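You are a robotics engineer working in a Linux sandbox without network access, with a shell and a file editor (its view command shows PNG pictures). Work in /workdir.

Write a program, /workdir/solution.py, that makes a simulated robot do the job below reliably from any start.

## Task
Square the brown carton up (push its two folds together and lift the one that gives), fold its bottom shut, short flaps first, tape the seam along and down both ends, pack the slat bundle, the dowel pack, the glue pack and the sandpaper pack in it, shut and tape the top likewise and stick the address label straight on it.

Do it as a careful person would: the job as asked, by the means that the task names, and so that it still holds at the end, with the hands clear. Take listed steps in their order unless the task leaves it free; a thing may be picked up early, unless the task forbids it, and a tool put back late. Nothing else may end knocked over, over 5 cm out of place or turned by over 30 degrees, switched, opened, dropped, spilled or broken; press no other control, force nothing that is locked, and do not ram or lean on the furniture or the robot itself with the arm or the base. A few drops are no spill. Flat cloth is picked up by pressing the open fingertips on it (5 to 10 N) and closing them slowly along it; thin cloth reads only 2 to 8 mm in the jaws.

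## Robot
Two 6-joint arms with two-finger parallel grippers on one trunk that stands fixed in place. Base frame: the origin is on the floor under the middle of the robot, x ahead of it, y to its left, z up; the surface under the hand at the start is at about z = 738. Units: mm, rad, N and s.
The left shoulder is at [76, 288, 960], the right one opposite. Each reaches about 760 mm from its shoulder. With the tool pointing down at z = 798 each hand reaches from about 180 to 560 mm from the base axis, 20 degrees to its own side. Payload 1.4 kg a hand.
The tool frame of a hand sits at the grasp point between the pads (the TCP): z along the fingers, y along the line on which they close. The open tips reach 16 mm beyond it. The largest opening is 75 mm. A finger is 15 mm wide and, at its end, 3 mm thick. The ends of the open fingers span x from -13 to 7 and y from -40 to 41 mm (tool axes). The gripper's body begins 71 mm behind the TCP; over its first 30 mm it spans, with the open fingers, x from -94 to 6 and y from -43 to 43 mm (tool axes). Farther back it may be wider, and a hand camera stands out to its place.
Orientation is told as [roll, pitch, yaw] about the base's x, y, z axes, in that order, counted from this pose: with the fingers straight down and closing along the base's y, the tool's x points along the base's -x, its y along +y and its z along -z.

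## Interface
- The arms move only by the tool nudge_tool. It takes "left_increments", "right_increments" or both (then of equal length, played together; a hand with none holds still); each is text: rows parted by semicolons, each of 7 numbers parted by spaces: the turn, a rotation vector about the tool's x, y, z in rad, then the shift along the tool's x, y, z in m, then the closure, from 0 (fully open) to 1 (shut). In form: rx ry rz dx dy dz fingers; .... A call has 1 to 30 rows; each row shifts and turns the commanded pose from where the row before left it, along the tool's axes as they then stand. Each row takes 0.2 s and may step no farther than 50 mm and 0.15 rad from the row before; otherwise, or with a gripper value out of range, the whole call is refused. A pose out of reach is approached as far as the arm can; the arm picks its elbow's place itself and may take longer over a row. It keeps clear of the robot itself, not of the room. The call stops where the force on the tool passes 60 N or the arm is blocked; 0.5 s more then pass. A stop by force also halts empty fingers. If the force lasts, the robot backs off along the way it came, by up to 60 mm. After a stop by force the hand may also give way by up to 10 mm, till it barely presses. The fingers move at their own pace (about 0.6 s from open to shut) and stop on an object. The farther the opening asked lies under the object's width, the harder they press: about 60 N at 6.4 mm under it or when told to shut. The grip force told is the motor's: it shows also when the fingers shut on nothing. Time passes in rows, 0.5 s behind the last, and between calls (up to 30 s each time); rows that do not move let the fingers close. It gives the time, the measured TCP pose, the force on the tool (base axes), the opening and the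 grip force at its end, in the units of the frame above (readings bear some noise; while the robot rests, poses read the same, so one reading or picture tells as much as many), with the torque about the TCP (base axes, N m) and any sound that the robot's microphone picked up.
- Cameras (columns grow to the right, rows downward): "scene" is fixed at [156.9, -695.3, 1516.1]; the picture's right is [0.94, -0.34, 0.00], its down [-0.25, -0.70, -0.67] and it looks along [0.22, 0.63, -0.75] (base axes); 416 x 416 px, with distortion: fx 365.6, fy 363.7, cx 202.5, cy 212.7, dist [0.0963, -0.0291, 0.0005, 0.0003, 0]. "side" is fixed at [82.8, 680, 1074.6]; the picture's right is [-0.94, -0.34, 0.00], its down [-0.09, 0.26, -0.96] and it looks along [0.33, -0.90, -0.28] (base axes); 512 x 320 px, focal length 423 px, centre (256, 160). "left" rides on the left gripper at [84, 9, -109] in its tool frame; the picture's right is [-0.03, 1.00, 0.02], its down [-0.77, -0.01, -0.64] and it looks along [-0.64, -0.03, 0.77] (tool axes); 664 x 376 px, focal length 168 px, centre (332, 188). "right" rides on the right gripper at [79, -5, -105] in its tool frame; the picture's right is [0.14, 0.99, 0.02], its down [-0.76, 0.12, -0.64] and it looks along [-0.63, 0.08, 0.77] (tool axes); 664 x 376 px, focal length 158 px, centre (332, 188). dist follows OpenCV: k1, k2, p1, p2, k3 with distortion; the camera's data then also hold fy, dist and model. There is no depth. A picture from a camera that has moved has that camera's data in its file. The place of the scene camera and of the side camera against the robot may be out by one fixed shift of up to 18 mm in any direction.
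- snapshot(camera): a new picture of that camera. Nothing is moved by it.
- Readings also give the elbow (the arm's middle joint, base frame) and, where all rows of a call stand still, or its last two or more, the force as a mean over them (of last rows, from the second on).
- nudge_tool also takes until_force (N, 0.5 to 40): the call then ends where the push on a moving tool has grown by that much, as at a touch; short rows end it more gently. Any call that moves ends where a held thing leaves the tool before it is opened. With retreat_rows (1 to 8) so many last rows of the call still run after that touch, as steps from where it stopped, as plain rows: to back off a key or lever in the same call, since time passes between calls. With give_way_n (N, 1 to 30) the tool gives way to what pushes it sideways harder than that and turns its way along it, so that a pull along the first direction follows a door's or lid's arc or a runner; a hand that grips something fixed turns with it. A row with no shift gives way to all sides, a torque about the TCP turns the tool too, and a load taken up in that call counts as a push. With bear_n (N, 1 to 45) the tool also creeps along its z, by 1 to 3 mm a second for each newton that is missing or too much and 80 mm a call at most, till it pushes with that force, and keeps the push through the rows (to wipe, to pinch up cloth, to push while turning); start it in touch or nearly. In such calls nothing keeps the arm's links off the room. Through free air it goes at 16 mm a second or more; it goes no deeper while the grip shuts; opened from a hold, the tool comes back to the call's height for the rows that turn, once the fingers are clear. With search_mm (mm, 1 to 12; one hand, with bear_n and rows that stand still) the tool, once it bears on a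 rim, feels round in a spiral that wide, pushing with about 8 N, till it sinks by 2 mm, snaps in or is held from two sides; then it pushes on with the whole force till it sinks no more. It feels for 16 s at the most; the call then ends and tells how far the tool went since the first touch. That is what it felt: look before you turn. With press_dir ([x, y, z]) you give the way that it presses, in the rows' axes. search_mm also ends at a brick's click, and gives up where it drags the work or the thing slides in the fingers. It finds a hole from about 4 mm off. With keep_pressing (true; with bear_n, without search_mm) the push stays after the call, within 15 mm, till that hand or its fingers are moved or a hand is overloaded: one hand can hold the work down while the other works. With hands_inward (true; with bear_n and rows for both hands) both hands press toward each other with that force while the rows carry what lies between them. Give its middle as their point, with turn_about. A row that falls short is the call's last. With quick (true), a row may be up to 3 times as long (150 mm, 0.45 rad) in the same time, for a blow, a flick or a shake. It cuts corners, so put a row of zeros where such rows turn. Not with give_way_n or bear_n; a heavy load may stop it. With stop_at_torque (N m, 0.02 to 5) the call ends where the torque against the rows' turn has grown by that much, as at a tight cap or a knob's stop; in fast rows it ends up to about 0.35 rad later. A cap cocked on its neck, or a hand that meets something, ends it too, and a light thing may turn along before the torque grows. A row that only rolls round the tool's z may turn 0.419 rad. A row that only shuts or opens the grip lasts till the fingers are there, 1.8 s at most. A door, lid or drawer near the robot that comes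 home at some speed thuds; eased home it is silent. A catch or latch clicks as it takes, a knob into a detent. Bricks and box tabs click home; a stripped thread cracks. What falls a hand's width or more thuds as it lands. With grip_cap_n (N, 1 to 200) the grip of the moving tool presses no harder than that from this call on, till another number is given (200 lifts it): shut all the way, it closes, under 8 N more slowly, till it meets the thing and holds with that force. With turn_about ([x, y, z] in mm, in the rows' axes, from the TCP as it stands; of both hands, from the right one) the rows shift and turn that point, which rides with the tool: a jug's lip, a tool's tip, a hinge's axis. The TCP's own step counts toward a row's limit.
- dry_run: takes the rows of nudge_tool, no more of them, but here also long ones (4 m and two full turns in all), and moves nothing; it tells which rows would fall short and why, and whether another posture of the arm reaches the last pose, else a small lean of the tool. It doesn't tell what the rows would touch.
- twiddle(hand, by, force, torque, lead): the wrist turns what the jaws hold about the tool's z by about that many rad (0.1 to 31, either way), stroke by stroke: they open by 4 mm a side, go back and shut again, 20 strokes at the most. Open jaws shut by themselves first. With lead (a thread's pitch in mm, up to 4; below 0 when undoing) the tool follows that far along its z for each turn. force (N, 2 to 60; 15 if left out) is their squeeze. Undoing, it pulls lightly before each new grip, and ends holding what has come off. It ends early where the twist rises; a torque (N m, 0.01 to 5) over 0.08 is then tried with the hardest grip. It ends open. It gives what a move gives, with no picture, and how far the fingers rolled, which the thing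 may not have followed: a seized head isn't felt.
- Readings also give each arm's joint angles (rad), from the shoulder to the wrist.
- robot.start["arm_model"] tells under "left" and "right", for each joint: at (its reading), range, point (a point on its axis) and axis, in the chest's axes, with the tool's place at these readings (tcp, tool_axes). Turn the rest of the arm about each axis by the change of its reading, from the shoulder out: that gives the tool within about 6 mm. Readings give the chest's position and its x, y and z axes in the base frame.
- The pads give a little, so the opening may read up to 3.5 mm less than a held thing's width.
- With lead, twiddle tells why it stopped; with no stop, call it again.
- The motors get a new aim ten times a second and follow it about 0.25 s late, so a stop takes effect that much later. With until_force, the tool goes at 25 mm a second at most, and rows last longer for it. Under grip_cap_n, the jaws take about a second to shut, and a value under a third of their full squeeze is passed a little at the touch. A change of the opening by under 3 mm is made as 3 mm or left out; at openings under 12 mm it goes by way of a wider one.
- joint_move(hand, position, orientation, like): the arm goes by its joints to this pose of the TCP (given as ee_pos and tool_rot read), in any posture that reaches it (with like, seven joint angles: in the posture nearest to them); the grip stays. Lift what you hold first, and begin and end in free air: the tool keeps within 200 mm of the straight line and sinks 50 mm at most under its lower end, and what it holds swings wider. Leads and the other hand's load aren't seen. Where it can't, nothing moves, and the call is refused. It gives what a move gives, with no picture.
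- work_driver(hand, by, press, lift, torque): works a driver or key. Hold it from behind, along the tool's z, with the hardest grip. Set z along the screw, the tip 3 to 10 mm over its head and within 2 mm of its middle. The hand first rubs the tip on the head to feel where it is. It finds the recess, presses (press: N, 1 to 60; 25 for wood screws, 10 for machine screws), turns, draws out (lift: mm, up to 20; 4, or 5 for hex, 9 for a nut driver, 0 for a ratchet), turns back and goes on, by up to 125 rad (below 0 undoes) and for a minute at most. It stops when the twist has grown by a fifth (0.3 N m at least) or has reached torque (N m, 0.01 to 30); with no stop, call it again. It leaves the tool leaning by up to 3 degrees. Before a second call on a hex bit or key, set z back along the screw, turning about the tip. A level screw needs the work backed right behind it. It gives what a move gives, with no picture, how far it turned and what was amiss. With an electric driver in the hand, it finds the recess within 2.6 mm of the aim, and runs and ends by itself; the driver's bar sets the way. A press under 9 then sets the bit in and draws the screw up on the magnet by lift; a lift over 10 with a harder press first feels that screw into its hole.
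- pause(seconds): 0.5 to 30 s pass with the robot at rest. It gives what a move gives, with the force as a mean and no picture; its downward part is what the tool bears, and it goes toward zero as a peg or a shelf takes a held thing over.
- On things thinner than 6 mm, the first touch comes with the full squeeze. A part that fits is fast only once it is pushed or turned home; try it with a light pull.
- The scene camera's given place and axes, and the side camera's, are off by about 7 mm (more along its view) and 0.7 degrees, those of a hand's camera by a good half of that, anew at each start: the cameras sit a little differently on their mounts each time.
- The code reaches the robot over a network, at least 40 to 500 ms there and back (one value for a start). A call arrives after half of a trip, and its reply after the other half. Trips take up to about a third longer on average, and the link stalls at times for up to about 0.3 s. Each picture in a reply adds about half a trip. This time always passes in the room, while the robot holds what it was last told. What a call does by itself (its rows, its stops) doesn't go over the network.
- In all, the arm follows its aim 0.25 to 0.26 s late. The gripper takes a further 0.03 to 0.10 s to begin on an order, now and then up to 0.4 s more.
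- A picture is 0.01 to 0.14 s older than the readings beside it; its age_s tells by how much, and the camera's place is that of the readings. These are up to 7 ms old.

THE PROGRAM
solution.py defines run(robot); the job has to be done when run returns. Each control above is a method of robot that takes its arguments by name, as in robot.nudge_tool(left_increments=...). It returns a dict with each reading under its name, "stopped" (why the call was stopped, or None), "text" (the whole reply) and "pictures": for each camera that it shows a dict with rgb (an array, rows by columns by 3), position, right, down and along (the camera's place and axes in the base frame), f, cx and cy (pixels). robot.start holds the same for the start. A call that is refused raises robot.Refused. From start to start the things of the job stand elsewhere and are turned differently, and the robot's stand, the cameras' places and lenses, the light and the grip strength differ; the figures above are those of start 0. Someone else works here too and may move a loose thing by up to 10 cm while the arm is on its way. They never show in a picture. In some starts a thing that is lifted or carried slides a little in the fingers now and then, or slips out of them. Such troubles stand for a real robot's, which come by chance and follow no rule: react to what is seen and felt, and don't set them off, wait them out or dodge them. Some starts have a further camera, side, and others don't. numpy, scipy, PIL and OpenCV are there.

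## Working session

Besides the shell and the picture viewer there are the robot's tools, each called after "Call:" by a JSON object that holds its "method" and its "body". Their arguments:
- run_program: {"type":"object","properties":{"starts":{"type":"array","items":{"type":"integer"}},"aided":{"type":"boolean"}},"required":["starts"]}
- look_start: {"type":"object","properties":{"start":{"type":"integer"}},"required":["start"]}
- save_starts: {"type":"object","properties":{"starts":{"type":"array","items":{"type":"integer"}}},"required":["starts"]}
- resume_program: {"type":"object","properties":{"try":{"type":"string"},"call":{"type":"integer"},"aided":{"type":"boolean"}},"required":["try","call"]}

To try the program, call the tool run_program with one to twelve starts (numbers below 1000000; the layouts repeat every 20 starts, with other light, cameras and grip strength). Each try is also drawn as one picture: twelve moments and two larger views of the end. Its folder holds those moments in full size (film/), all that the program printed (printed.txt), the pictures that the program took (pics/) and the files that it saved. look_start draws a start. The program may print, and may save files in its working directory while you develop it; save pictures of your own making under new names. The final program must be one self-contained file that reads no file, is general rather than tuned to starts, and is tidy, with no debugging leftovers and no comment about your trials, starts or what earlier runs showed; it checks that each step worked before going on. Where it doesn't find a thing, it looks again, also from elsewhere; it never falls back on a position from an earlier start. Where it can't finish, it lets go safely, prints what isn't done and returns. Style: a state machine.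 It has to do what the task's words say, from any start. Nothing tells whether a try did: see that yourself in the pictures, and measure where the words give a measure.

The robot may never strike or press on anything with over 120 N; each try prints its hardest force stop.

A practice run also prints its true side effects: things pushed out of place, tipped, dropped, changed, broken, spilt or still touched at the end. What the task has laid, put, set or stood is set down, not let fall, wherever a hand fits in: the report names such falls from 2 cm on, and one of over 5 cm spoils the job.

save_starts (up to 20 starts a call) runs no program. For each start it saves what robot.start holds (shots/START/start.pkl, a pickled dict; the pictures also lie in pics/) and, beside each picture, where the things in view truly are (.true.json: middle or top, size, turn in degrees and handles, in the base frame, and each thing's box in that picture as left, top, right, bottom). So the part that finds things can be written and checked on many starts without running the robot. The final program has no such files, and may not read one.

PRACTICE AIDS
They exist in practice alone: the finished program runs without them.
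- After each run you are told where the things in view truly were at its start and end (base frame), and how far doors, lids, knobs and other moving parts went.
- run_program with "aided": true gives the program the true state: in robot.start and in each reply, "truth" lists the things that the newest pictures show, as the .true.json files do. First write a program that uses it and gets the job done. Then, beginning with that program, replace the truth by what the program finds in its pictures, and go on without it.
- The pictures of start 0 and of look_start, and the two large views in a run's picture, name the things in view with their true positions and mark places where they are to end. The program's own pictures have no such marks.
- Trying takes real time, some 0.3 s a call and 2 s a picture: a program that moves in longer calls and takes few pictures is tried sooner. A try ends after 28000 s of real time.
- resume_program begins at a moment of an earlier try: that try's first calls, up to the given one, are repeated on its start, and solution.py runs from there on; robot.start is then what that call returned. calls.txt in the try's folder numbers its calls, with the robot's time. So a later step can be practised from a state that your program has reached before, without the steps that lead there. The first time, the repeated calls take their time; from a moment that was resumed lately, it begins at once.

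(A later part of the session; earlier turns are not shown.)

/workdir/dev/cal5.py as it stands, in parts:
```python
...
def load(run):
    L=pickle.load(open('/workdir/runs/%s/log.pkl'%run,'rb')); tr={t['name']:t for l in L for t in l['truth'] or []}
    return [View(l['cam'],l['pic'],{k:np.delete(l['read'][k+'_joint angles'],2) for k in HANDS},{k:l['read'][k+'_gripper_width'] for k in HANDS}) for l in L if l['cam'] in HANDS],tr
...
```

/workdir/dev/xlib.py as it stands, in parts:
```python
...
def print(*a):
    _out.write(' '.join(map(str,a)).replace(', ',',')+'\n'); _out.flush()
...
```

```bash
cd /workdir/dev; cat xlib.py gun.py; cat fake.py mkx.sh sheet.py
```

```text
import pickle, time, os
np.set_printoptions(precision=1, suppress=True, linewidth=200)
_out=open('out.txt','w')
def print(*a):
    _out.write(' '.join(map(str,a)).replace(', ',',')+'\n'); _out.flush()
SHOW=[]
class X:
    def __init__(s,robot):
        s.r=robot; s.last=robot.start; s.log=[]; s.truth={}; s.cmds={}
        if 'left_ee_pos' not in s.last: s.last=robot.pause(seconds=0.5)
        s.cmd={h:s.pose(h) for h in HANDS}
        s.g={h:(1.0 if s.last[h+'_grip_force']>3 else float(np.clip(1-s.last[h+'_gripper_width']/75,0,1))) for h in HANDS}
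        s.take(robot.start)
        if 'CMD' in globals(): s.cmd={k:np.array(v) for k,v in CMD[0].items()}; s.g=CMD[1]
    def take(s,r):
        for t in r.get('truth') or []: s.truth[t['name'].replace('brown carton ','')]=t
    def pose(s,h): return frame(s.last[h+'_ee_pos'],Rotation.from_euler('xyz',s.last[h+'_tool_rot']).as_matrix()@DOWN)
    def snap(s,*cams):
        for c in cams:
            try: r=s.r.snapshot(camera=c)
            except s.r.Refused: continue
            s.take(r); p=r['pictures'][c]
            s.log.append(dict(cam=c,pic=p,truth=r.get('truth'),read={k:v for k,v in s.last.items() if k not in('pictures','text')}))
            if r.get('truth'):
                o=[]
                for t in r['truth']:
                    n=t['name'].replace('brown carton ','')
                    if 'now' in t:
                        if abs(t['now'])>=2.5 and n not in('back wall','right wall'): o.append(''.join(w[0] for w in n.split())+'=%d'%round(t['now']))
                    elif n in SHOW or ('tape' in n and 'gun' not in n): o.append('%s%s y%s t%s'%(n[:5],np.array(t.get('centre',0)).astype(int),t.get('yaw'),t.get('tilt')))
                K=carton_frame(r['truth'])
                if K is not None: s.K=K; o.append('K%s rpy%s'%(K[:3,3].round().astype(int),Rotation.from_matrix(K[:3,:3]).as_euler('YXZ'[::-1],degrees=True).round().astype(int)))
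                print('   snap',len(s.log)-1,c,' '.join(sorted(o)))
    def boxes(s):
        b=[(frame([400,0,s.table-50]),vec(900,900,50))]
        for n,t in s.truth.items():
            if 'size' in t and 'centre' in t and n!='brown carton' and n not in s.skip: b.append((frame(t['centre'],turn(EZ,rad(t['yaw']))),np.array(t['size'])/2))
        if s.cb is not None: b+=s.cb
        elif s.Kbox is not None: b.append((s.K@frame(s.Kbox[0]),vec(*s.Kbox[1])))
        return b
    cb=None; skip=(); Kbox=((0,0,0),(89,124,136)); table=741; carried={h:NO_BALLS for h in HANDS}
    def gap(s,h):
        o='left' if h=='right' else 'right'; O=arm_balls(o,joints_for(o,s.pose(o))[0],s.last[o+'_gripper_width'],s.carried[o]); bx=s.boxes()
        def f(q):
            B=arm_balls(h,q,75*(1-s.g[h]),s.carried[h])
            return np.min([gap_to_self(h,B),gap_between(B,O)-10]+[gap_to_box(B,*b).min(1) for b in bx],0)
        return f
    def travel(s,h,T,g=None):
        q,m=joints_for(h,T)
        if g is not None and g!=s.g[h]: s.go(**{'g'+h[0]:g},n=3,quiet=True)
        if m<0: print('!! travel goal',h,round(m,2),np.round(q,2).tolist())
        p=find_path(joints_for(h,s.cmd[h])[0],q,s.gap(h))
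        if p is None: print('!! no path',h); raise StopIteration
        s.go(**{h:[tool_pose(h,k) for a,b in zip(p,p[1:]) for k in np.linspace(a,b,int(abs(a-b).max()/0.07)+2)[1:]]},step=40,quiet=True)
    def save(s): pickle.dump(s.cmds,open('cmds.pkl','wb')); pickle.dump(s.log,open('log.pkl','wb'))
    def go(s,left=None,right=None,gl=None,gr=None,step=30,n=1,quiet=False,**k):
        W={h:(w if isinstance(w,list) else [w]) for h,w in(('left',left),('right',right)) if w is not None}
        for h,g in(('left',gl),('right',gr)):
            if g is not None:
                s.g[h]=g
                if h not in W: W[h]=[s.cmd[h]]
        m=max(map(len,W.values()))
        for h in W: W[h]=W[h]+[W[h][-1]]*(m-len(W[h]))
        P={h:[s.cmd[h]] for h in W}
        for i in range(m):
            k_=max([n]+[int(max(np.ceil(np.linalg.norm(W[h][i][:3,3]-P[h][-1][:3,3])/step),np.ceil(np.linalg.norm(to_rotvec(W[h][i][:3,:3].T@P[h][-1][:3,:3]))/0.12))) for h in W])
            for h in W:
                A=P[h][-1]; P[h]+=[blend(A,W[h][i],(j+1)/k_) for j in range(k_)]
        for h in W:
            mm=[joints_for(h,T)[1] for T in P[h]]
            if min(mm)<0: print('  !! reach',h,round(min(mm),2),np.round(joints_for(h,P[h][int(np.argmin(mm))])[0],2).tolist(),np.argmin(mm),len(mm))
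        N=len(P[h])-1
        BB={k:arm_balls(k,[joints_for(k,T)[0] for T in P.get(k,[s.cmd[k]])],75*(1-s.g[k])) for k in HANDS}
        gg=[gap_between(BB['left'],BB['right']).min()-10]+[gap_to_self(k,BB[k]).min() for k in HANDS]
        if min(gg)<5: print('  !! self',np.array(gg))
        for i in range(0,N,30):
            a={}
            for h in W:
                rows=[]
                for j in range(i,min(N,i+30)):
                    D=inverse(P[h][j])@P[h][j+1]
                    rows.append(' '.join('%.7f'%v for v in(*to_rotvec(D[:3,:3]),*(D[:3,3]/1000),s.g[h])))
                a[h+'_increments']=';'.join(rows); s.cmd[h]=P[h][min(N,i+30)]
            s.last=s.r.nudge_tool(**a,**k)
            s.cmds[s.last['time']]=({k:v.tolist() for k,v in s.cmd.items()},dict(s.g))
            extra=[l for l in s.last['text'].split('\n') if not l.startswith(('stops so','time','left_','right_','chest')) and 'joints allow' not in l]
            if extra: print('  >>',extra)
            if s.last['stopped'] or 'out of reach' in s.last['text']:
                for h in W: s.cmd[h]=s.pose(h)
                if not s.last['stopped']: raise StopIteration
                break
        if not quiet:
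          for h in W:
            T=s.pose(h); G=W[h][-1]
            I=lambda v:np.round(v).astype(int).tolist(); print(h[0],'t%.0f'%s.last['time'],I(T[:3,3]),'err',I(T[:3,3]-G[:3,3]),I(np.degrees(to_rotvec(T[:3,:3]@G[:3,:3].T))),'F',I(s.last[h+'_force']),'w',s.last[h+'_gripper_width'],s.last['stopped'] or '')
        return s.last
def run(robot):
    x=X(robot)
    try: main(x)
    except StopIteration: x.snap('scene')
    finally: x.save()
CAM=frame([82,0,-107],aim([-0.64,0,0.77],[0,1,0]))
def view(h,pos,target):
    best=None
    for up in (0,10,20,30):
      for side in (0,-15,15,-30,30):
        for r in range(0,360,15):
            d=unit(np.array(target,float)-pos); R=aim(d,[0.3,0.2,1])@turn(EZ,rad(r))@turn(EX,rad(-up-8))@turn(EY,rad(side))
            T=frame(pos,R)@inverse(CAM); m=min(joints_for(h,T)[1],0.4)-0.004*(abs(side)+abs(up-10))
            if best is None or m>best[0]: best=(m,T)
    return best[1]

def carton_frame(truth):
    """body frame: origin middle, y toward the left wall, z toward the top, x toward the front wall"""
    t={k['name'].replace('brown carton ',''):k for k in truth}; A=[];B=[]
    a=rad(t['left wall']['now'] if 'left wall' in t else t['right wall']['now'] if 'right wall' in t else 180-t['back wall']['now'] if 'back wall' in t else 90)
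    s,c=math.sin(a),math.cos(a)
    for n,(px,py,h) in dict(front=(87*s,87*c,50.5),back=(-87*s,-87*c,50.5),left=(0,122,46.5),right=(0,-122,46.5)).items():
        for e,sg in(('top',1),('bottom',-1)):
            k='%s %s flap'%(n,e)
            if k in t: A.append([px,py,sg*h]); B.append(t[k]['pivot'])
        k=n+' wall' if n!='front' else 'brown carton'
        if k in t: A.append([px,py,0]); B.append(t[k]['centre'])
    A=np.array(A,float);B=np.array(B,float)
    if len(A)<3 or np.linalg.svd(A-A.mean(0))[1][1]<5: return None
    R=Rotation.align_vectors(B-B.mean(0),A-A.mean(0))[0].as_matrix()
    return frame(B.mean(0)-R@A.mean(0),R)
def by_joints(h,A,B):
    a,b=joints_for(h,A)[0],joints_for(h,B)[0]; n=int(abs(a-b).max()/0.08)+1
    return [tool_pose(h,a+(b-a)*(i+1)/n) for i in range(n)]

TIP=vec(-3,0,16)
ALL_TURNS=np.array([turn(EZ,rad(a))@turn(EY,-rad(t))@DOWN@turn(EZ,rad(r)) for t in range(0,100,10) for a in np.linspace(0,360,max(1,int(30*math.sin(rad(t)))),endpoint=False) for r in range(0,360,15)])
def flap_frame(B,side,ang):
    """B: x along seam, z up, origin body middle. side 0..3 = +x,+y,-x,-y. frame: x outward normal, z along flap"""
    return B@frame([0,0,0],turn(EZ,side*math.pi/2))@frame([(122,87)[side%2],0,(46.5,50.5)[side%2]],turn(EY,-rad(ang)))
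def carton_boxes(B,angles):
    b=[]
    for k in range(4):
        w=(85,120)[k%2]
        b.append((flap_frame(B,k,angles[k])@frame([0,0,43]),vec(2,w-3,43)))
        b.append((flap_frame(B,k,0)@frame([0,0,-92]),vec(2,w,92)))
    return b
def rate(h,P,boxes,opening=0,carried=NO_BALLS,free=(0,1,7,8)):
    """P (C,4,4) -> score, q"""
    q,m=joints_for(h,P); sc=np.minimum(m*100,25.); ok=m>0.03
    if ok.any():
        Bl=arm_balls(h,q[ok],opening,carried); g=gap_to_self(h,Bl)-10
        Bl=np.delete(Bl,[len(carried)+i for i in free],1)
        for b in boxes: g=np.minimum(g,2*gap_to_box(Bl,*b).min(1)+10)
        sc[ok]=np.minimum(sc[ok],g)+np.minimum(m[ok],.6)*3
    sc[~ok]-=100
    return sc,q
def upB(K,psi=-60):
    d=K[:3,1]; a=wrap(math.atan2(d[1],d[0])-rad(psi),math.pi)+rad(psi)
    return frame(K[:3,3],turn(EZ,a))
def best_turn(h,items,turns=None,**k):
    """items: (point or frame-fn, boxes)"""
    turns=ALL_TURNS if turns is None else turns
    S=np.min([rate(h,p(turns) if callable(p) else frame(p-turns@TIP,turns),b,**k)[0] for p,b in items],0); i=S.argmax(); R=turns[i]; z=R[:,2]
    print('   turn',h,'%.0f az%4.0f tilt%3.0f cam%s'%(S[i],np.degrees(math.atan2(z[1],z[0])),np.degrees(math.acos(-z[2])),R[:,0]))
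    return R
def dsc(R):
    z=R[:,2]; return 'az%4.0f tilt%3.0f cam%s'%(np.degrees(math.atan2(z[1],z[0])),np.degrees(math.acos(-z[2])),R[:,0])
def best_pair(items,turns={},kw={}):
    S={};Q={};TT={}
    for h in HANDS:
        t=TT[h]=turns.get(h,ALL_TURNS); o=[rate(h,p(t) if callable(p) else frame(p-t@TIP,t),b,**kw.get(h,{})) for p,b in items[h]]
        S[h]=np.min([k[0] for k in o],0); Q[h]=np.stack([k[1] for k in o],1)
    def balls(h,q): k=kw.get(h,{}); return arm_balls(h,q,k.get('opening',0),k.get('carried',NO_BALLS))[:,:-6]
    rng=np.random.default_rng(0); best=(-1e9,)
    I={h:np.flatnonzero(S[h]>min(S[h].max()-10,5)) for h in HANDS}
    I={h:np.r_[S[h].argmax(),rng.permutation(I[h])[:300]] for h in HANDS}
    BB={h:[balls(h,Q[h][I[h],j]) for j in range(Q[h].shape[1])] for h in HANDS}
    for t in range(4):
        cur={h:0 if t==0 else rng.integers(len(I[h])) for h in HANDS}
        for h,o in (HANDS,HANDS[::-1])*2:
            g=np.min([gap_between(a,b[cur[o]][None]) for a,b in zip(BB[h],BB[o])],0)-10
            v=np.minimum(np.minimum(g,S[h][I[h]]),S[o][I[o][cur[o]]])+.05*np.minimum(g,40)+.1*S[h][I[h]]; cur[h]=v.argmax()
        if v.max()>best[0]: best=(v.max(),g[cur[h]],{h:I[h][cur[h]] for h in HANDS})
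    print('   turn gap %.0f'%best[1],*['%s %.0f %s'%(h[0],S[h][i],dsc(TT[h][i])) for h,i in best[2].items()])
    return {h:TT[h][i] for h,i in best[2].items()}
def fold(x,side,steps,ang,r=54,hold=6):
    top=steps[-1][0]; B=upB(x.K)
    def pt(h,a,out=0): return apply(flap_frame(B,side[h],a),[6+out,0,r])
    R=best_pair({h:[(pt(h,a,o),carton_boxes(B,ang(a))) for a,o in[(steps[0][0],20)]+[(s[0],0) for s in steps]] for h in HANDS})
    def P(h,a,F=0,out=0): return leaning(h,frame(pt(h,a,out)-R[h]@TIP,R[h]),-F*flap_frame(B,side[h],a)[:3,0],TIP)
    a0=steps[0][0]; x.cb=carton_boxes(B,ang(a0))
    for h in HANDS: x.travel(h,P(h,a0,0,25),1); x.snap('side'); B=upB(x.K)
    for a,F in steps[1:]:
        x.go(*[[P(h,k,F) for k in np.linspace(a0,a,6)] for h in HANDS]); a0=a; x.snap('side')
    x.r.pause(seconds=hold)
    x.go(*[[P(h,k) for k in np.linspace(top,top/2,8)]+[P(h,top/2,0,30)] for h in HANDS],quiet=True); x.snap('side')
def fold1(x,h,side,angs,ang,r=58,hold=5,cap=12):
    o='left' if h=='right' else 'right'; B=upB(x.K); top=angs[-1]
    def pt(k,a,out=0): return apply(flap_frame(B,side,a),[6+out,0,r]) if k==h else apply(flap_frame(B,(side+2)%4,0),[4+out,0,-12])
    R=best_pair({k:[(pt(k,a,u),carton_boxes(B,ang(a))) for a,u in[(angs[0],20)]+[(a,0) for a in angs[::2]+angs[-1:]]] for k in HANDS})
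    F={k:np.zeros(3) for k in HANDS}
    def P(k,a,out=0): return leaning(k,frame(pt(k,a,out)-R[k]@TIP,R[k]),F[k],TIP)
    a0=angs[0]; x.cb=carton_boxes(B,ang(a0))
    for k in HANDS: x.travel(k,P(k,a0,25),1)
    for a in angs:
        x.go(*[[P(k,b) for b in np.linspace(a0,a,3)[1:]] for k in HANDS],step=10); a0=a; x.snap('side')
        n=flap_frame(B,side,a)[:3,0]; f=np.clip(n@x.last[h+'_force'],0,cap); F[h]=-f*flap_frame(B,side,a+6)[:3,0]; F[o]=-F[h]*[1,1,0]*(a<85)
    x.r.pause(seconds=hold); F={k:np.zeros(3) for k in HANDS}
    x.go(*[[P(k,b) for b in np.linspace(top,top/2,8)]+[P(k,top/2,30)] for k in HANDS],quiet=True); x.snap('side')
def pinch_grips(w):
    """grips in flap frame (x normal, y along hinge, z radial), with params"""
    G=[];PP=[]
    for phi in range(-90,91,15):
        for s in np.linspace(-w+15,w-15,7):
            if abs(phi)>45 and s*np.sign(phi)<w-16: continue
            for c in (1,-1):
                z=vec(0,-math.sin(rad(phi)),-math.cos(rad(phi))); G.append(frame([0,s,72],aim(z,c*np.cross(EX,z)))); PP.append((phi,int(s),c))
    return np.array(G),PP
def crease(x,h,side,ang0,top=60):
    B=upB(x.K); G,PP=pinch_grips((82,117)[side%2]); x.cb=carton_boxes(B,ang0)
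    S=rate(h,flap_frame(B,side,ang0[side])@G@frame([0,0,-55]),[])[0]
    for a in range(0,top+1,10):
        ang=list(ang0); ang[side]=a; bx=carton_boxes(B,ang); del bx[2*side]
        S2=np.minimum(S,rate(h,flap_frame(B,side,a)@G,bx,4)[0])
        if S2.max()<12: break
        S=S2; end=a
    i=S.argmax(); print('   turn',PP[i],S[i],end)
    def P(a,F=0,M=0): f=flap_frame(B,side,a); return leaning(h,f@G[i],-F*EZ,torque=-M*f[:3,1])
    x.travel(h,P(ang0[side])@frame([0,0,-55]),.45); x.go(**{h:P(ang0[side])},quiet=True); x.go(**{'g'+h[0]:1},n=4)
    a0=0
    for a in (15,30,45,end):
        x.go(**{h:[P(k,5,.2) for k in np.linspace(a0,a,5)]}); a0=a; x.snap('side')
    x.r.pause(seconds=3); x.go(**{h:[P(k) for k in np.linspace(end,end*.55,5)]},quiet=True); x.go(**{'g'+h[0]:.6},n=3,quiet=True); x.go(**{h:x.cmd[h]@frame([0,0,-55])},quiet=True); x.snap('side')
    return end*.55
GT=frame([-50,-17.5,-3],turn(EY,rad(-10))@turn(EZ,math.pi)@DOWN)
GN=frame([140.5,-49.5,0],turn(EZ,rad(45)))
_gb=np.array([[-140,-17,0,18],[-110,-17,0,18],[-80,-17,0,18],[32,9,0,60],[140,-49,15,16],[140,-49,-15,16],[125,-20,15,14],[125,-20,-15,14],[100,-30,-15,20]],float)
GUN_BALLS=np.c_[apply(inverse(GT),_gb[:,:3]),_gb[:,3]]
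def gunN(C,p,tilt,F=(0,0,0)):
    T=C@frame(p,np.column_stack([EX,EZ,-EY])@turn(EZ,-rad(tilt)))@inverse(GN)@GT
    com=apply(inverse(GT),[15,-5,0]); rol=apply(inverse(GT),GN[:3,3])
    return leaning('right',T,vec(0,0,4.5)+C[:3,:3]@F,rol,np.cross(T[:3,:3]@(com-rol)/1000,[0,0,4.5]))
def gungo(x,C,W,step=10,cams=('left',),**k):
    W=W if isinstance(W,list) else [W]
    r=x.go(right=[gunN(C,*w) for w in W],step=step,quiet=True,**k); M=inverse(C)@x.pose('right')@inverse(GT)@GN
    print(np.round(W[-1][0]),*W[-1][1:],'->',M[:3,3].round(),'tilt %.0f'%np.degrees(math.atan2(M[0,1],M[2,1])),'ax',np.degrees(M[[0,2],2]).round(),'F',C[:3,:3].T@r['right_force'],'L',C[:3,:3].T@r['left_force']); x.snap(*cams)
"""kinematic stand-in: python3 dev/fake.py START  (runs solution.py, prints reach warnings)"""
import sys,os,json,glob,pickle,importlib.util
sys.path.insert(0,'/workdir/dev')
from kin import *
class Fake:
    class Refused(Exception): pass
    def __init__(s,i):
        run=None
        if len(i)==3: run=glob.glob(f'/workdir/runs/{i}_*')[0]; i=int(run.split('start')[1])%20
        s.start=pickle.load(open(f'/workdir/shots/{i}/start.pkl','rb')); seen={}
        for f in glob.glob(f'/workdir/shots/{i}/pics/*.true.json'):
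            for t in json.load(open(f))['things']: seen[t['name']]=t
        if run:
            for l in pickle.load(open(run+'/log.pkl','rb'))[:int(sys.argv[2])+1 if len(sys.argv)>2 else None]:
                s.start.update(l['read']); seen.update({t['name']:t for t in l['truth']})
        s.start['truth']=list(seen.values())
        s.T={h:frame(s.start[h+'_ee_pos'],Rotation.from_euler('xyz',s.start[h+'_tool_rot']).as_matrix()@DOWN) for h in HANDS}
    def rep(s):
        r=dict(s.start); r['text']=''
        for h in HANDS:
            r[h+'_ee_pos']=list(s.T[h][:3,3]); r[h+'_tool_rot']=list(Rotation.from_matrix(s.T[h][:3,:3]@DOWN).as_euler('xyz'))
            r[h+'_joint angles']=list(np.insert(joints_for(h,s.T[h])[0],2,0))
        return r
    def nudge_tool(s,**k):
        for h in HANDS:
            for row in (k.get(h+'_increments') or '').split(';'):
                if row:
                    v=np.array(row.split(),float); s.T[h]=s.T[h]@frame(v[3:6]*1000,from_rotvec(v[:3])); s.start[h+'_gripper_width']=75*(1-v[6])
        return s.rep()
    def snapshot(s,camera):
        if camera not in s.start['pictures']: raise s.Refused
        return s.rep()
    def pause(s,seconds): return s.rep()
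if __name__=='__main__':
    os.makedirs('/tmp/fake',exist_ok=True); os.chdir('/tmp/fake')
    sp=importlib.util.spec_from_file_location('sol','/workdir/solution.py'); m=importlib.util.module_from_spec(sp); sp.loader.exec_module(m)
    m.run(Fake(sys.argv[1])); os.system('grep -sn "!!" out.txt; echo fake done')
#!/bin/bash
cd /workdir/dev; cat kin.py body.py xlib.py $1 > ../solution.py; python3 -m py_compile ../solution.py
import sys,glob,cv2,numpy as np,os
# usage: sheet.py run cols width filter...   (filter: substrings or a-b ranges of picture numbers)
run=sorted(glob.glob('/workdir/runs/%s*'%sys.argv[1]))[-1] if sys.argv[1]!='-' else sorted(glob.glob('/workdir/runs/*'),key=os.path.getmtime)[-1]
cols=int(sys.argv[2]); w=int(sys.argv[3]); fl=sys.argv[4:]
fs=sorted(glob.glob(run+'/pics/*.png'))
rng=[f for f in fl if f[0].isdigit()]; cams=[f for f in fl if not f[0].isdigit()]
def ok(f):
    b=os.path.basename(f); n=int(b.split('_')[0])
    if n==0 and not rng: return False
    if cams and not any(c in b for c in cams): return False
    if rng and not any(int(r.split('-')[0])<=n<=int(r.split('-')[-1]) for r in rng): return False
    return True
fs=[f for f in fs if ok(f)]
ims=[cv2.imread(f) for f in fs]
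h=int(min(w*i.shape[0]/i.shape[1] for i in ims)) if len({i.shape for i in ims})==1 else int(w*0.7)
out=[]
for f,i in zip(fs,ims):
    s=min(w/i.shape[1],h/i.shape[0]); i=cv2.resize(i,None,fx=s,fy=s,interpolation=cv2.INTER_CUBIC if s>1 else cv2.INTER_AREA)[:h,:w]
    i=(255*(i/255.)**0.8).astype(np.uint8)
    c=np.zeros((h,w,3),np.uint8); c[:i.shape[0],:i.shape[1]]=i
    cv2.putText(c,os.path.basename(f)[:-4],(3,14),0,0.5,(0,255,255),1); out.append(c)
while len(out)%cols: out.append(out[0]*0)
cv2.imwrite('/workdir/pics/z.png',np.vstack([np.hstack(out[i:i+cols]) for i in range(0,len(out),cols)]))
print(run,len(fs))
```

```bash
cd /workdir/dev; cat cal5.py t9.py; cat cmd.py; ls ../runs | tail -30; python3 -c "
import pickle
V,t=pickle.load(open('../runs/048_start0/survey.pkl','rb'))
for k,v in t.items(): print(k,v)
"
```

```text
import pickle,sys,time
DEBUG=lambda *a:print(*a,end=' | ')
exec(''.join(open('/workdir/dev/%s.py'%n).read() for n in('kin','body','sight')))
np.set_printoptions(precision=2,suppress=True,linewidth=200)
def load(run):
    L=pickle.load(open('/workdir/runs/%s/log.pkl'%run,'rb')); tr={t['name']:t for l in L for t in l['truth'] or []}
    return [View(l['cam'],l['pic'],{k:np.delete(l['read'][k+'_joint angles'],2) for k in HANDS},{k:l['read'][k+'_gripper_width'] for k in HANDS}) for l in L if l['cam'] in HANDS],tr
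if __name__=='__main__':
  for run in sys.argv[1:]:
    V,tr=load(run); V=[v for v in V if sag(v.joints[v.hand])[1]>0]; print(run,len(V),'table',tr['slat bundle']['foot_top_z'][0]); o=[]
    for part in (0,1):
        W=[v for h in HANDS for v in [v for v in V if v.hand==h][part::2]]; t=time.time(); e,z,s=calibrate(W,742); print('%.0fs'%(time.time()-t)); o.append(e)
        for h in HANDS: print('  ',np.degrees(e[h][:6]),e[h][6:9],np.degrees(e[h][9:]))
    pickle.dump(o,open('/workdir/dev/e_%s.pkl'%run,'wb'))
    print('   tip diff',[np.sqrt(np.mean([(tool_pose(h,v.joints[h]+o[0][h][:6])-tool_pose(h,v.joints[h]+o[1][h][:6]))[:3,3]**2 for v in V],0)) for h in HANDS])
from cal5 import *
import warnings; warnings.simplefilter('ignore')
ims=[]
for run in ('047_start5','047_start12','047_start6'):
    V,tr=load(run); e=pickle.load(open('/workdir/dev/e_%s.pkl'%run,'rb'))[0]; V=[v.place(e) for v in V if sag(v.joints[v.hand])[1]>0]; zt=tr['slat bundle']['foot_top_z'][0]; row=[]
    P=plan_points(np.stack(np.meshgrid(np.arange(0,934,4/3),np.arange(0,534,4/3)),-1),zt+25); S=[];W=[]
    for v in V:
        im,ok=v.sample(v.rgb,P); d=np.linalg.norm(P-v.pose[:3,3],axis=-1); S.append(im); W.append(ok*((v.pose[2,3]-zt)/d)**6)
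    S=np.float32(S); W=np.float32(W)[...,None]+1e-12; m=(S*W).sum(0)/W.sum(0)
    l=np.log(m+8); c=np.stack([128+250*(l[...,0]-l[...,1]),128+0*l[...,0],128+200*(l[...,1]-l[...,2])],-1); c[...,1]=c[...,2]; c[...,2]=255-c[...,2]
    ims.append(np.hstack([m[::-1,::-1],np.clip(c,0,255)[::-1,::-1]]))
cv2.imwrite('/workdir/pics/z.png',np.vstack(ims)[...,::-1])
import sys,glob,pickle
d=glob.glob('/workdir/runs/%s*'%sys.argv[1])[0]; t=[float(l.split()[1]) for l in open(d+'/calls.txt') if l.split()[0]==sys.argv[2]][0]
c=pickle.load(open(d+'/cmds.pkl','rb')); open('/workdir/solution.py','a').write('\nCMD=%r\n'%(c[max(k for k in c if k<=t+.06)],))
040_start5
041_start5
042_start5
043_start5
044_start5
045_start5
046_start5
047_start12
047_start5
047_start6
048_start0
048_start1
048_start2
048_start3
048_start4
048_start5
048_start6
048_start7
048_start8
048_start9
049_start10
049_start11
049_start12
049_start13
049_start14
049_start15
049_start16
049_start17
049_start18
049_start19
brown carton {'name': 'brown carton', 'centre': [326.0, -129.0, 740.0], 'size': [240.0, 101.0, 4.0], 'yaw': -94.0, 'tilt': 0, 'foot_top_z': [738.0, 742.0]}
slat bundle {'name': 'slat bundle', 'centre': [342.0, 55.0, 750.0], 'size': [200.0, 45.0, 23.0], 'yaw': -11.0, 'tilt': 0, 'foot_top_z': [738.0, 762.0]}
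brown carton inside {'name': 'brown carton inside', 'top': [281.0, -125.0, 827.0], 'size': [228.0, 158.0], 'yaw': -94.0}
dowel pack {'name': 'dowel pack', 'centre': [316.0, 240.0, 754.0], 'size': [84.0, 47.0, 32.0], 'yaw': -93.0, 'tilt': 0, 'foot_top_z': [738.0, 770.0]}
glue pack {'name': 'glue pack', 'centre': [571.0, -87.0, 755.0], 'size': [109.0, 40.0, 34.0], 'yaw': 47.0, 'tilt': 0, 'foot_top_z': [739.0, 772.0]}
sandpaper pack {'name': 'sandpaper pack', 'centre': [569.0, 123.0, 750.0], 'size': [99.0, 51.0, 24.0], 'yaw': 93.0, 'tilt': 0, 'foot_top_z': [738.0, 762.0]}
address label {'name': 'address label', 'centre': [509.0, -488.0, 814.0], 'size': [76.0, 114.0, 0.0], 'yaw': -94.0, 'tilt': 0, 'foot_top_z': [813.0, 814.0]}
brown carton back wall {'name': 'brown carton back wall', 'centre': [313.0, -298.0, 750.0], 'moves': 'turns', 'axis': [-1.0, 0.07, 0.0], 'pivot': [304.0, -418.0, 748.0], 'now': 178.0, 'shut_open': [90.0, 0.0]}
brown carton back top flap {'name': 'brown carton back top flap', 'centre': [407.0, -305.0, 750.0], 'handles': [[441.0, -308.0, 750.0]], 'moves': 'turns', 'axis': [0.07, 1.0, 0.0], 'pivot': [364.0, -302.0, 750.0], 'now': 0.0, 'shut_open': [90.0, 0.0]}
brown carton right wall {'name': 'brown carton right wall', 'centre': [310.0, -333.0, 743.0], 'moves': 'turns', 'axis': [-1.0, 0.07, 0.0], 'pivot': [317.0, -248.0, 742.0], 'now': 2.0, 'shut_open': [90.0, 0.0]}
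brown carton right top flap {'name': 'brown carton right top flap', 'centre': [400.0, -340.0, 743.0], 'handles': [[435.0, -342.0, 743.0]], 'moves': 'turns', 'axis': [-0.07, -1.0, 0.03], 'pivot': [357.0, -337.0, 743.0], 'now': -0.0, 'shut_open': [90.0, 0.0]}
brown carton back bottom flap {'name': 'brown carton back bottom flap', 'centre': [219.0, -291.0, 750.0], 'handles': [[182.0, -327.0, 750.0]], 'moves': 'turns', 'axis': [-0.07, -1.0, 0.0], 'pivot': [263.0, -294.0, 750.0], 'now': 0.0, 'shut_open': [90.0, 0.0]}
brown carton left wall {'name': 'brown carton left wall', 'centre': [328.0, -94.0, 747.0], 'moves': 'turns', 'axis': [-1.0, 0.07, 0.0], 'pivot': [322.0, -178.0, 748.0], 'now': 2.0, 'shut_open': [90.0, 0.0]}
brown carton right bottom flap {'name': 'brown carton right bottom flap', 'centre': [221.0, -326.0, 743.0], 'handles': [[188.0, -297.0, 742.0]], 'moves': 'turns', 'axis': [0.07, 1.0, -0.03], 'pivot': [264.0, -330.0, 743.0], 'now': -0.0, 'shut_open': [90.0, 0.0]}
brown carton front top flap {'name': 'brown carton front top flap', 'centre': [419.0, -136.0, 740.0], 'handles': [[454.0, -138.0, 740.0]], 'moves': 'turns', 'axis': [-0.07, -1.0, 0.0], 'pivot': [376.0, -132.0, 740.0], 'now': 0.0, 'shut_open': [90.0, 0.0]}
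brown carton left bottom flap {'name': 'brown carton left bottom flap', 'centre': [239.0, -87.0, 747.0], 'handles': [[202.0, -112.0, 748.0]], 'moves': 'turns', 'axis': [-0.07, -1.0, 0.03], 'pivot': [282.0, -90.0, 747.0], 'now': 0.0, 'shut_open': [90.0, 0.0]}
red tape gun {'name': 'red tape gun', 'centre': [303.0, -563.0, 767.0], 'size': [307.0, 125.0, 58.0], 'yaw': -38.0, 'tilt': 0, 'foot_top_z': [738.0, 796.0], 'handles': [[218.0, -519.0, 767.0]]}
label feeder {'name': 'label feeder', 'centre': [535.0, -490.0, 776.0], 'size': [120.0, 118.0, 75.0], 'yaw': -94.0, 'tilt': 0, 'foot_top_z': [738.0, 813.0]}
brown carton front bottom flap {'name': 'brown carton front bottom flap', 'centre': [232.0, -122.0, 740.0], 'handles': [[200.0, -80.0, 740.0]], 'moves': 'turns', 'axis': [0.07, 1.0, 0.0], 'pivot': [275.0, -125.0, 740.0], 'now': 0.0, 'shut_open': [90.0, 0.0]}
brown carton left top flap {'name': 'brown carton left top flap', 'centre': [418.0, -100.0, 747.0], 'handles': [[453.0, -103.0, 747.0]], 'moves': 'turns', 'axis': [0.07, 1.0, -0.03], 'pivot': [375.0, -97.0, 747.0], 'now': 0.0, 'shut_open': [90.0, 0.0]}
carton leaflet {'name': 'carton leaflet', 'centre': [756.0, -196.0, 871.0], 'size': [420.0, 193.0, 265.0], 'yaw': -94.0, 'tilt': 0, 'foot_top_z': [738.0, 1004.0]}
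```

View /workdir/start0/pics/000_scene.png

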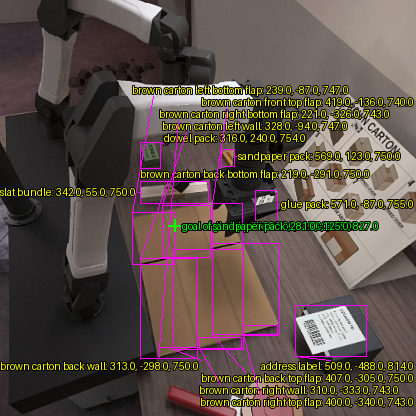

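```bash
cd /workdir; for r in 018 028; do echo "=== $r"; d=$(ls -d runs/${r}_*); sed -n '/^def main/,$p' $d/solution.py | head -70; done; echo; sed -n '/^def main/,$p' runs/013_*/solution.py | head -50; sed -n '/^def main/,$p' runs/014_*/solution.py | head -40
```

```text
=== 018
def main(x):
    def CF():
        c=x.truth['brown carton']; return frame([*c['centre'][:2],741],turn(EZ,rad(c['yaw']+90)))
    x.snap('side','scene')
    P=lambda p,a=0: C@frame(p,turn(EX,rad(a))@DOWN)@frame([3,0,-16])
    def R(a):
        t=rad(a); return P([0,-120-150*math.cos(t)-5*math.sin(t),4+150*math.sin(t)-5*math.cos(t)],min(50,180-a))
    for top,hold in ((115,30),(150,0),(160,0),(168,0)):
        C=CF()
        x.go(P([0,140,30],-50),R(65),quiet=True)
        x.go(P([0,127,0],-50),R(70),quiet=True)
        x.go(right=[R(a) for a in range(70,116,5)],quiet=True)
        if not hold:
            x.go(left=P([0,220,45],-50),quiet=True); x.go(left=P([0,330,120],-20),quiet=True); x.snap('scene')
            x.go(right=[R(a) for a in np.linspace(115,top,10)])
        else: x.r.pause(seconds=hold)
        x.snap('scene')
        x.go(right=[R(a) for a in np.linspace(top,65,20)],quiet=True); x.snap('side','scene')
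        if x.truth['left wall']['now']>88: break
=== 028
def main(x):
    x.snap('side','scene')
    K=frame(x.K[:3,3],aim(EZ,x.K[:3,2]))
    def H(K,p,a): return K@frame(p,aim([math.cos(rad(a)),0,-math.sin(rad(a))],-EY))
    x.travel('right',H(K,[-150,25,125],40),0); x.snap('right')
    x.go(right=H(K,[-108,25,95],30),step=10); x.snap('right')
    x.go(right=H(K,[-105,25,110],30),gr=1,n=4); x.snap('scene')
    x.go(right=H(K,[-90,25,190],45),step=10); x.snap('scene')
    x.go(right=H(K,[-90,25,215],60),step=10); x.snap('scene')
    x.go(right=H(K,[-90,25,212],75),step=10); x.snap('scene')
    x.go(right=H(K,[-90,25,180],86),step=10); x.snap('scene')
    x.go(right=H(K,[-80,25,155],92),step=10); x.snap('scene')
    x.go(gr=0,n=3); x.snap('scene','side')

def main(x):
    def CF():
        c=x.truth['brown carton']; return frame([*c['centre'][:2],c['foot_top_z'][0]],turn(EZ,rad(c['yaw']+90)))
    x.snap('side'); C=CF()
    P=lambda p,a=0: C@frame(p,turn(EX,rad(a))@DOWN)@frame([3,0,-16])
    tip=(-3,0,16)
    x.go(P([0,140,0],-50),P([0,-310,7],50),gl=1,gr=1)
    x.go(P([0,110,-1],-50),P([0,-280,5],50),step=5)
    L,R=x.pose('left'),x.pose('right')
    def both(F,z):
        Rz=shifted(R,[0,0,z]); d=unit(apply(L,tip)-apply(Rz,tip))
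        r=x.go(leaning('left',L,-F*d-EZ,tip),leaning('right',Rz,F*d,tip),step=6); x.snap('side')
        return x.truth['back wall']['now']<172 or x.truth['left wall']['now']>8 or r['stopped'] or r['left_force'][1]<F/3
    both(5,0); x.snap('left','right'); both(7,25)
    for F in (12,18,25,33):
        if both(F,25): break
    x.snap('left','right')
def main(x):
    def CF():
        c=x.truth['brown carton']; return frame([*c['centre'][:2],741],turn(EZ,rad(c['yaw']+90)))
    x.snap('side'); C=CF()
    for h,e,r in (('left',[5.7,23.7,-18.6],[6.1,-0.9,2.5]),('right',[12.3,-29.9,-21.1],[-7.8,-4.9,1.5])):
        T=x.pose(h); x.cmd[h]=frame(T[:3,3]-e,from_rotvec(-np.radians(r))@T[:3,:3])
    P=lambda p,a=0: C@frame(p,turn(EX,rad(a))@DOWN)@frame([3,0,-16])
    tip=(-3,0,16)
    L=x.pose('left')
    def to(a,F):
        t=rad(a); R=P([0,-120-172*math.cos(t)-3*math.sin(t),4+172*math.sin(t)-3*math.cos(t)],50); d=unit(apply(L,tip)-apply(R,tip))
        x.go(leaning('left',L,-F*d*[1,1,0]-2*EZ,tip),leaning('right',R,F*d,tip),step=8); x.snap('scene')
    to(20,7); to(35,5); to(60,3); to(90,3); to(110,3); to(130,3)
    x.snap('side','left','right')
    for a in (120,110,100,90,80,70): to(a,0)
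    x.go(P([0,160,60],-50),P([0,-290,150],50)); x.snap('scene','side')
    x.r.pause(seconds=15); x.snap('scene')
```

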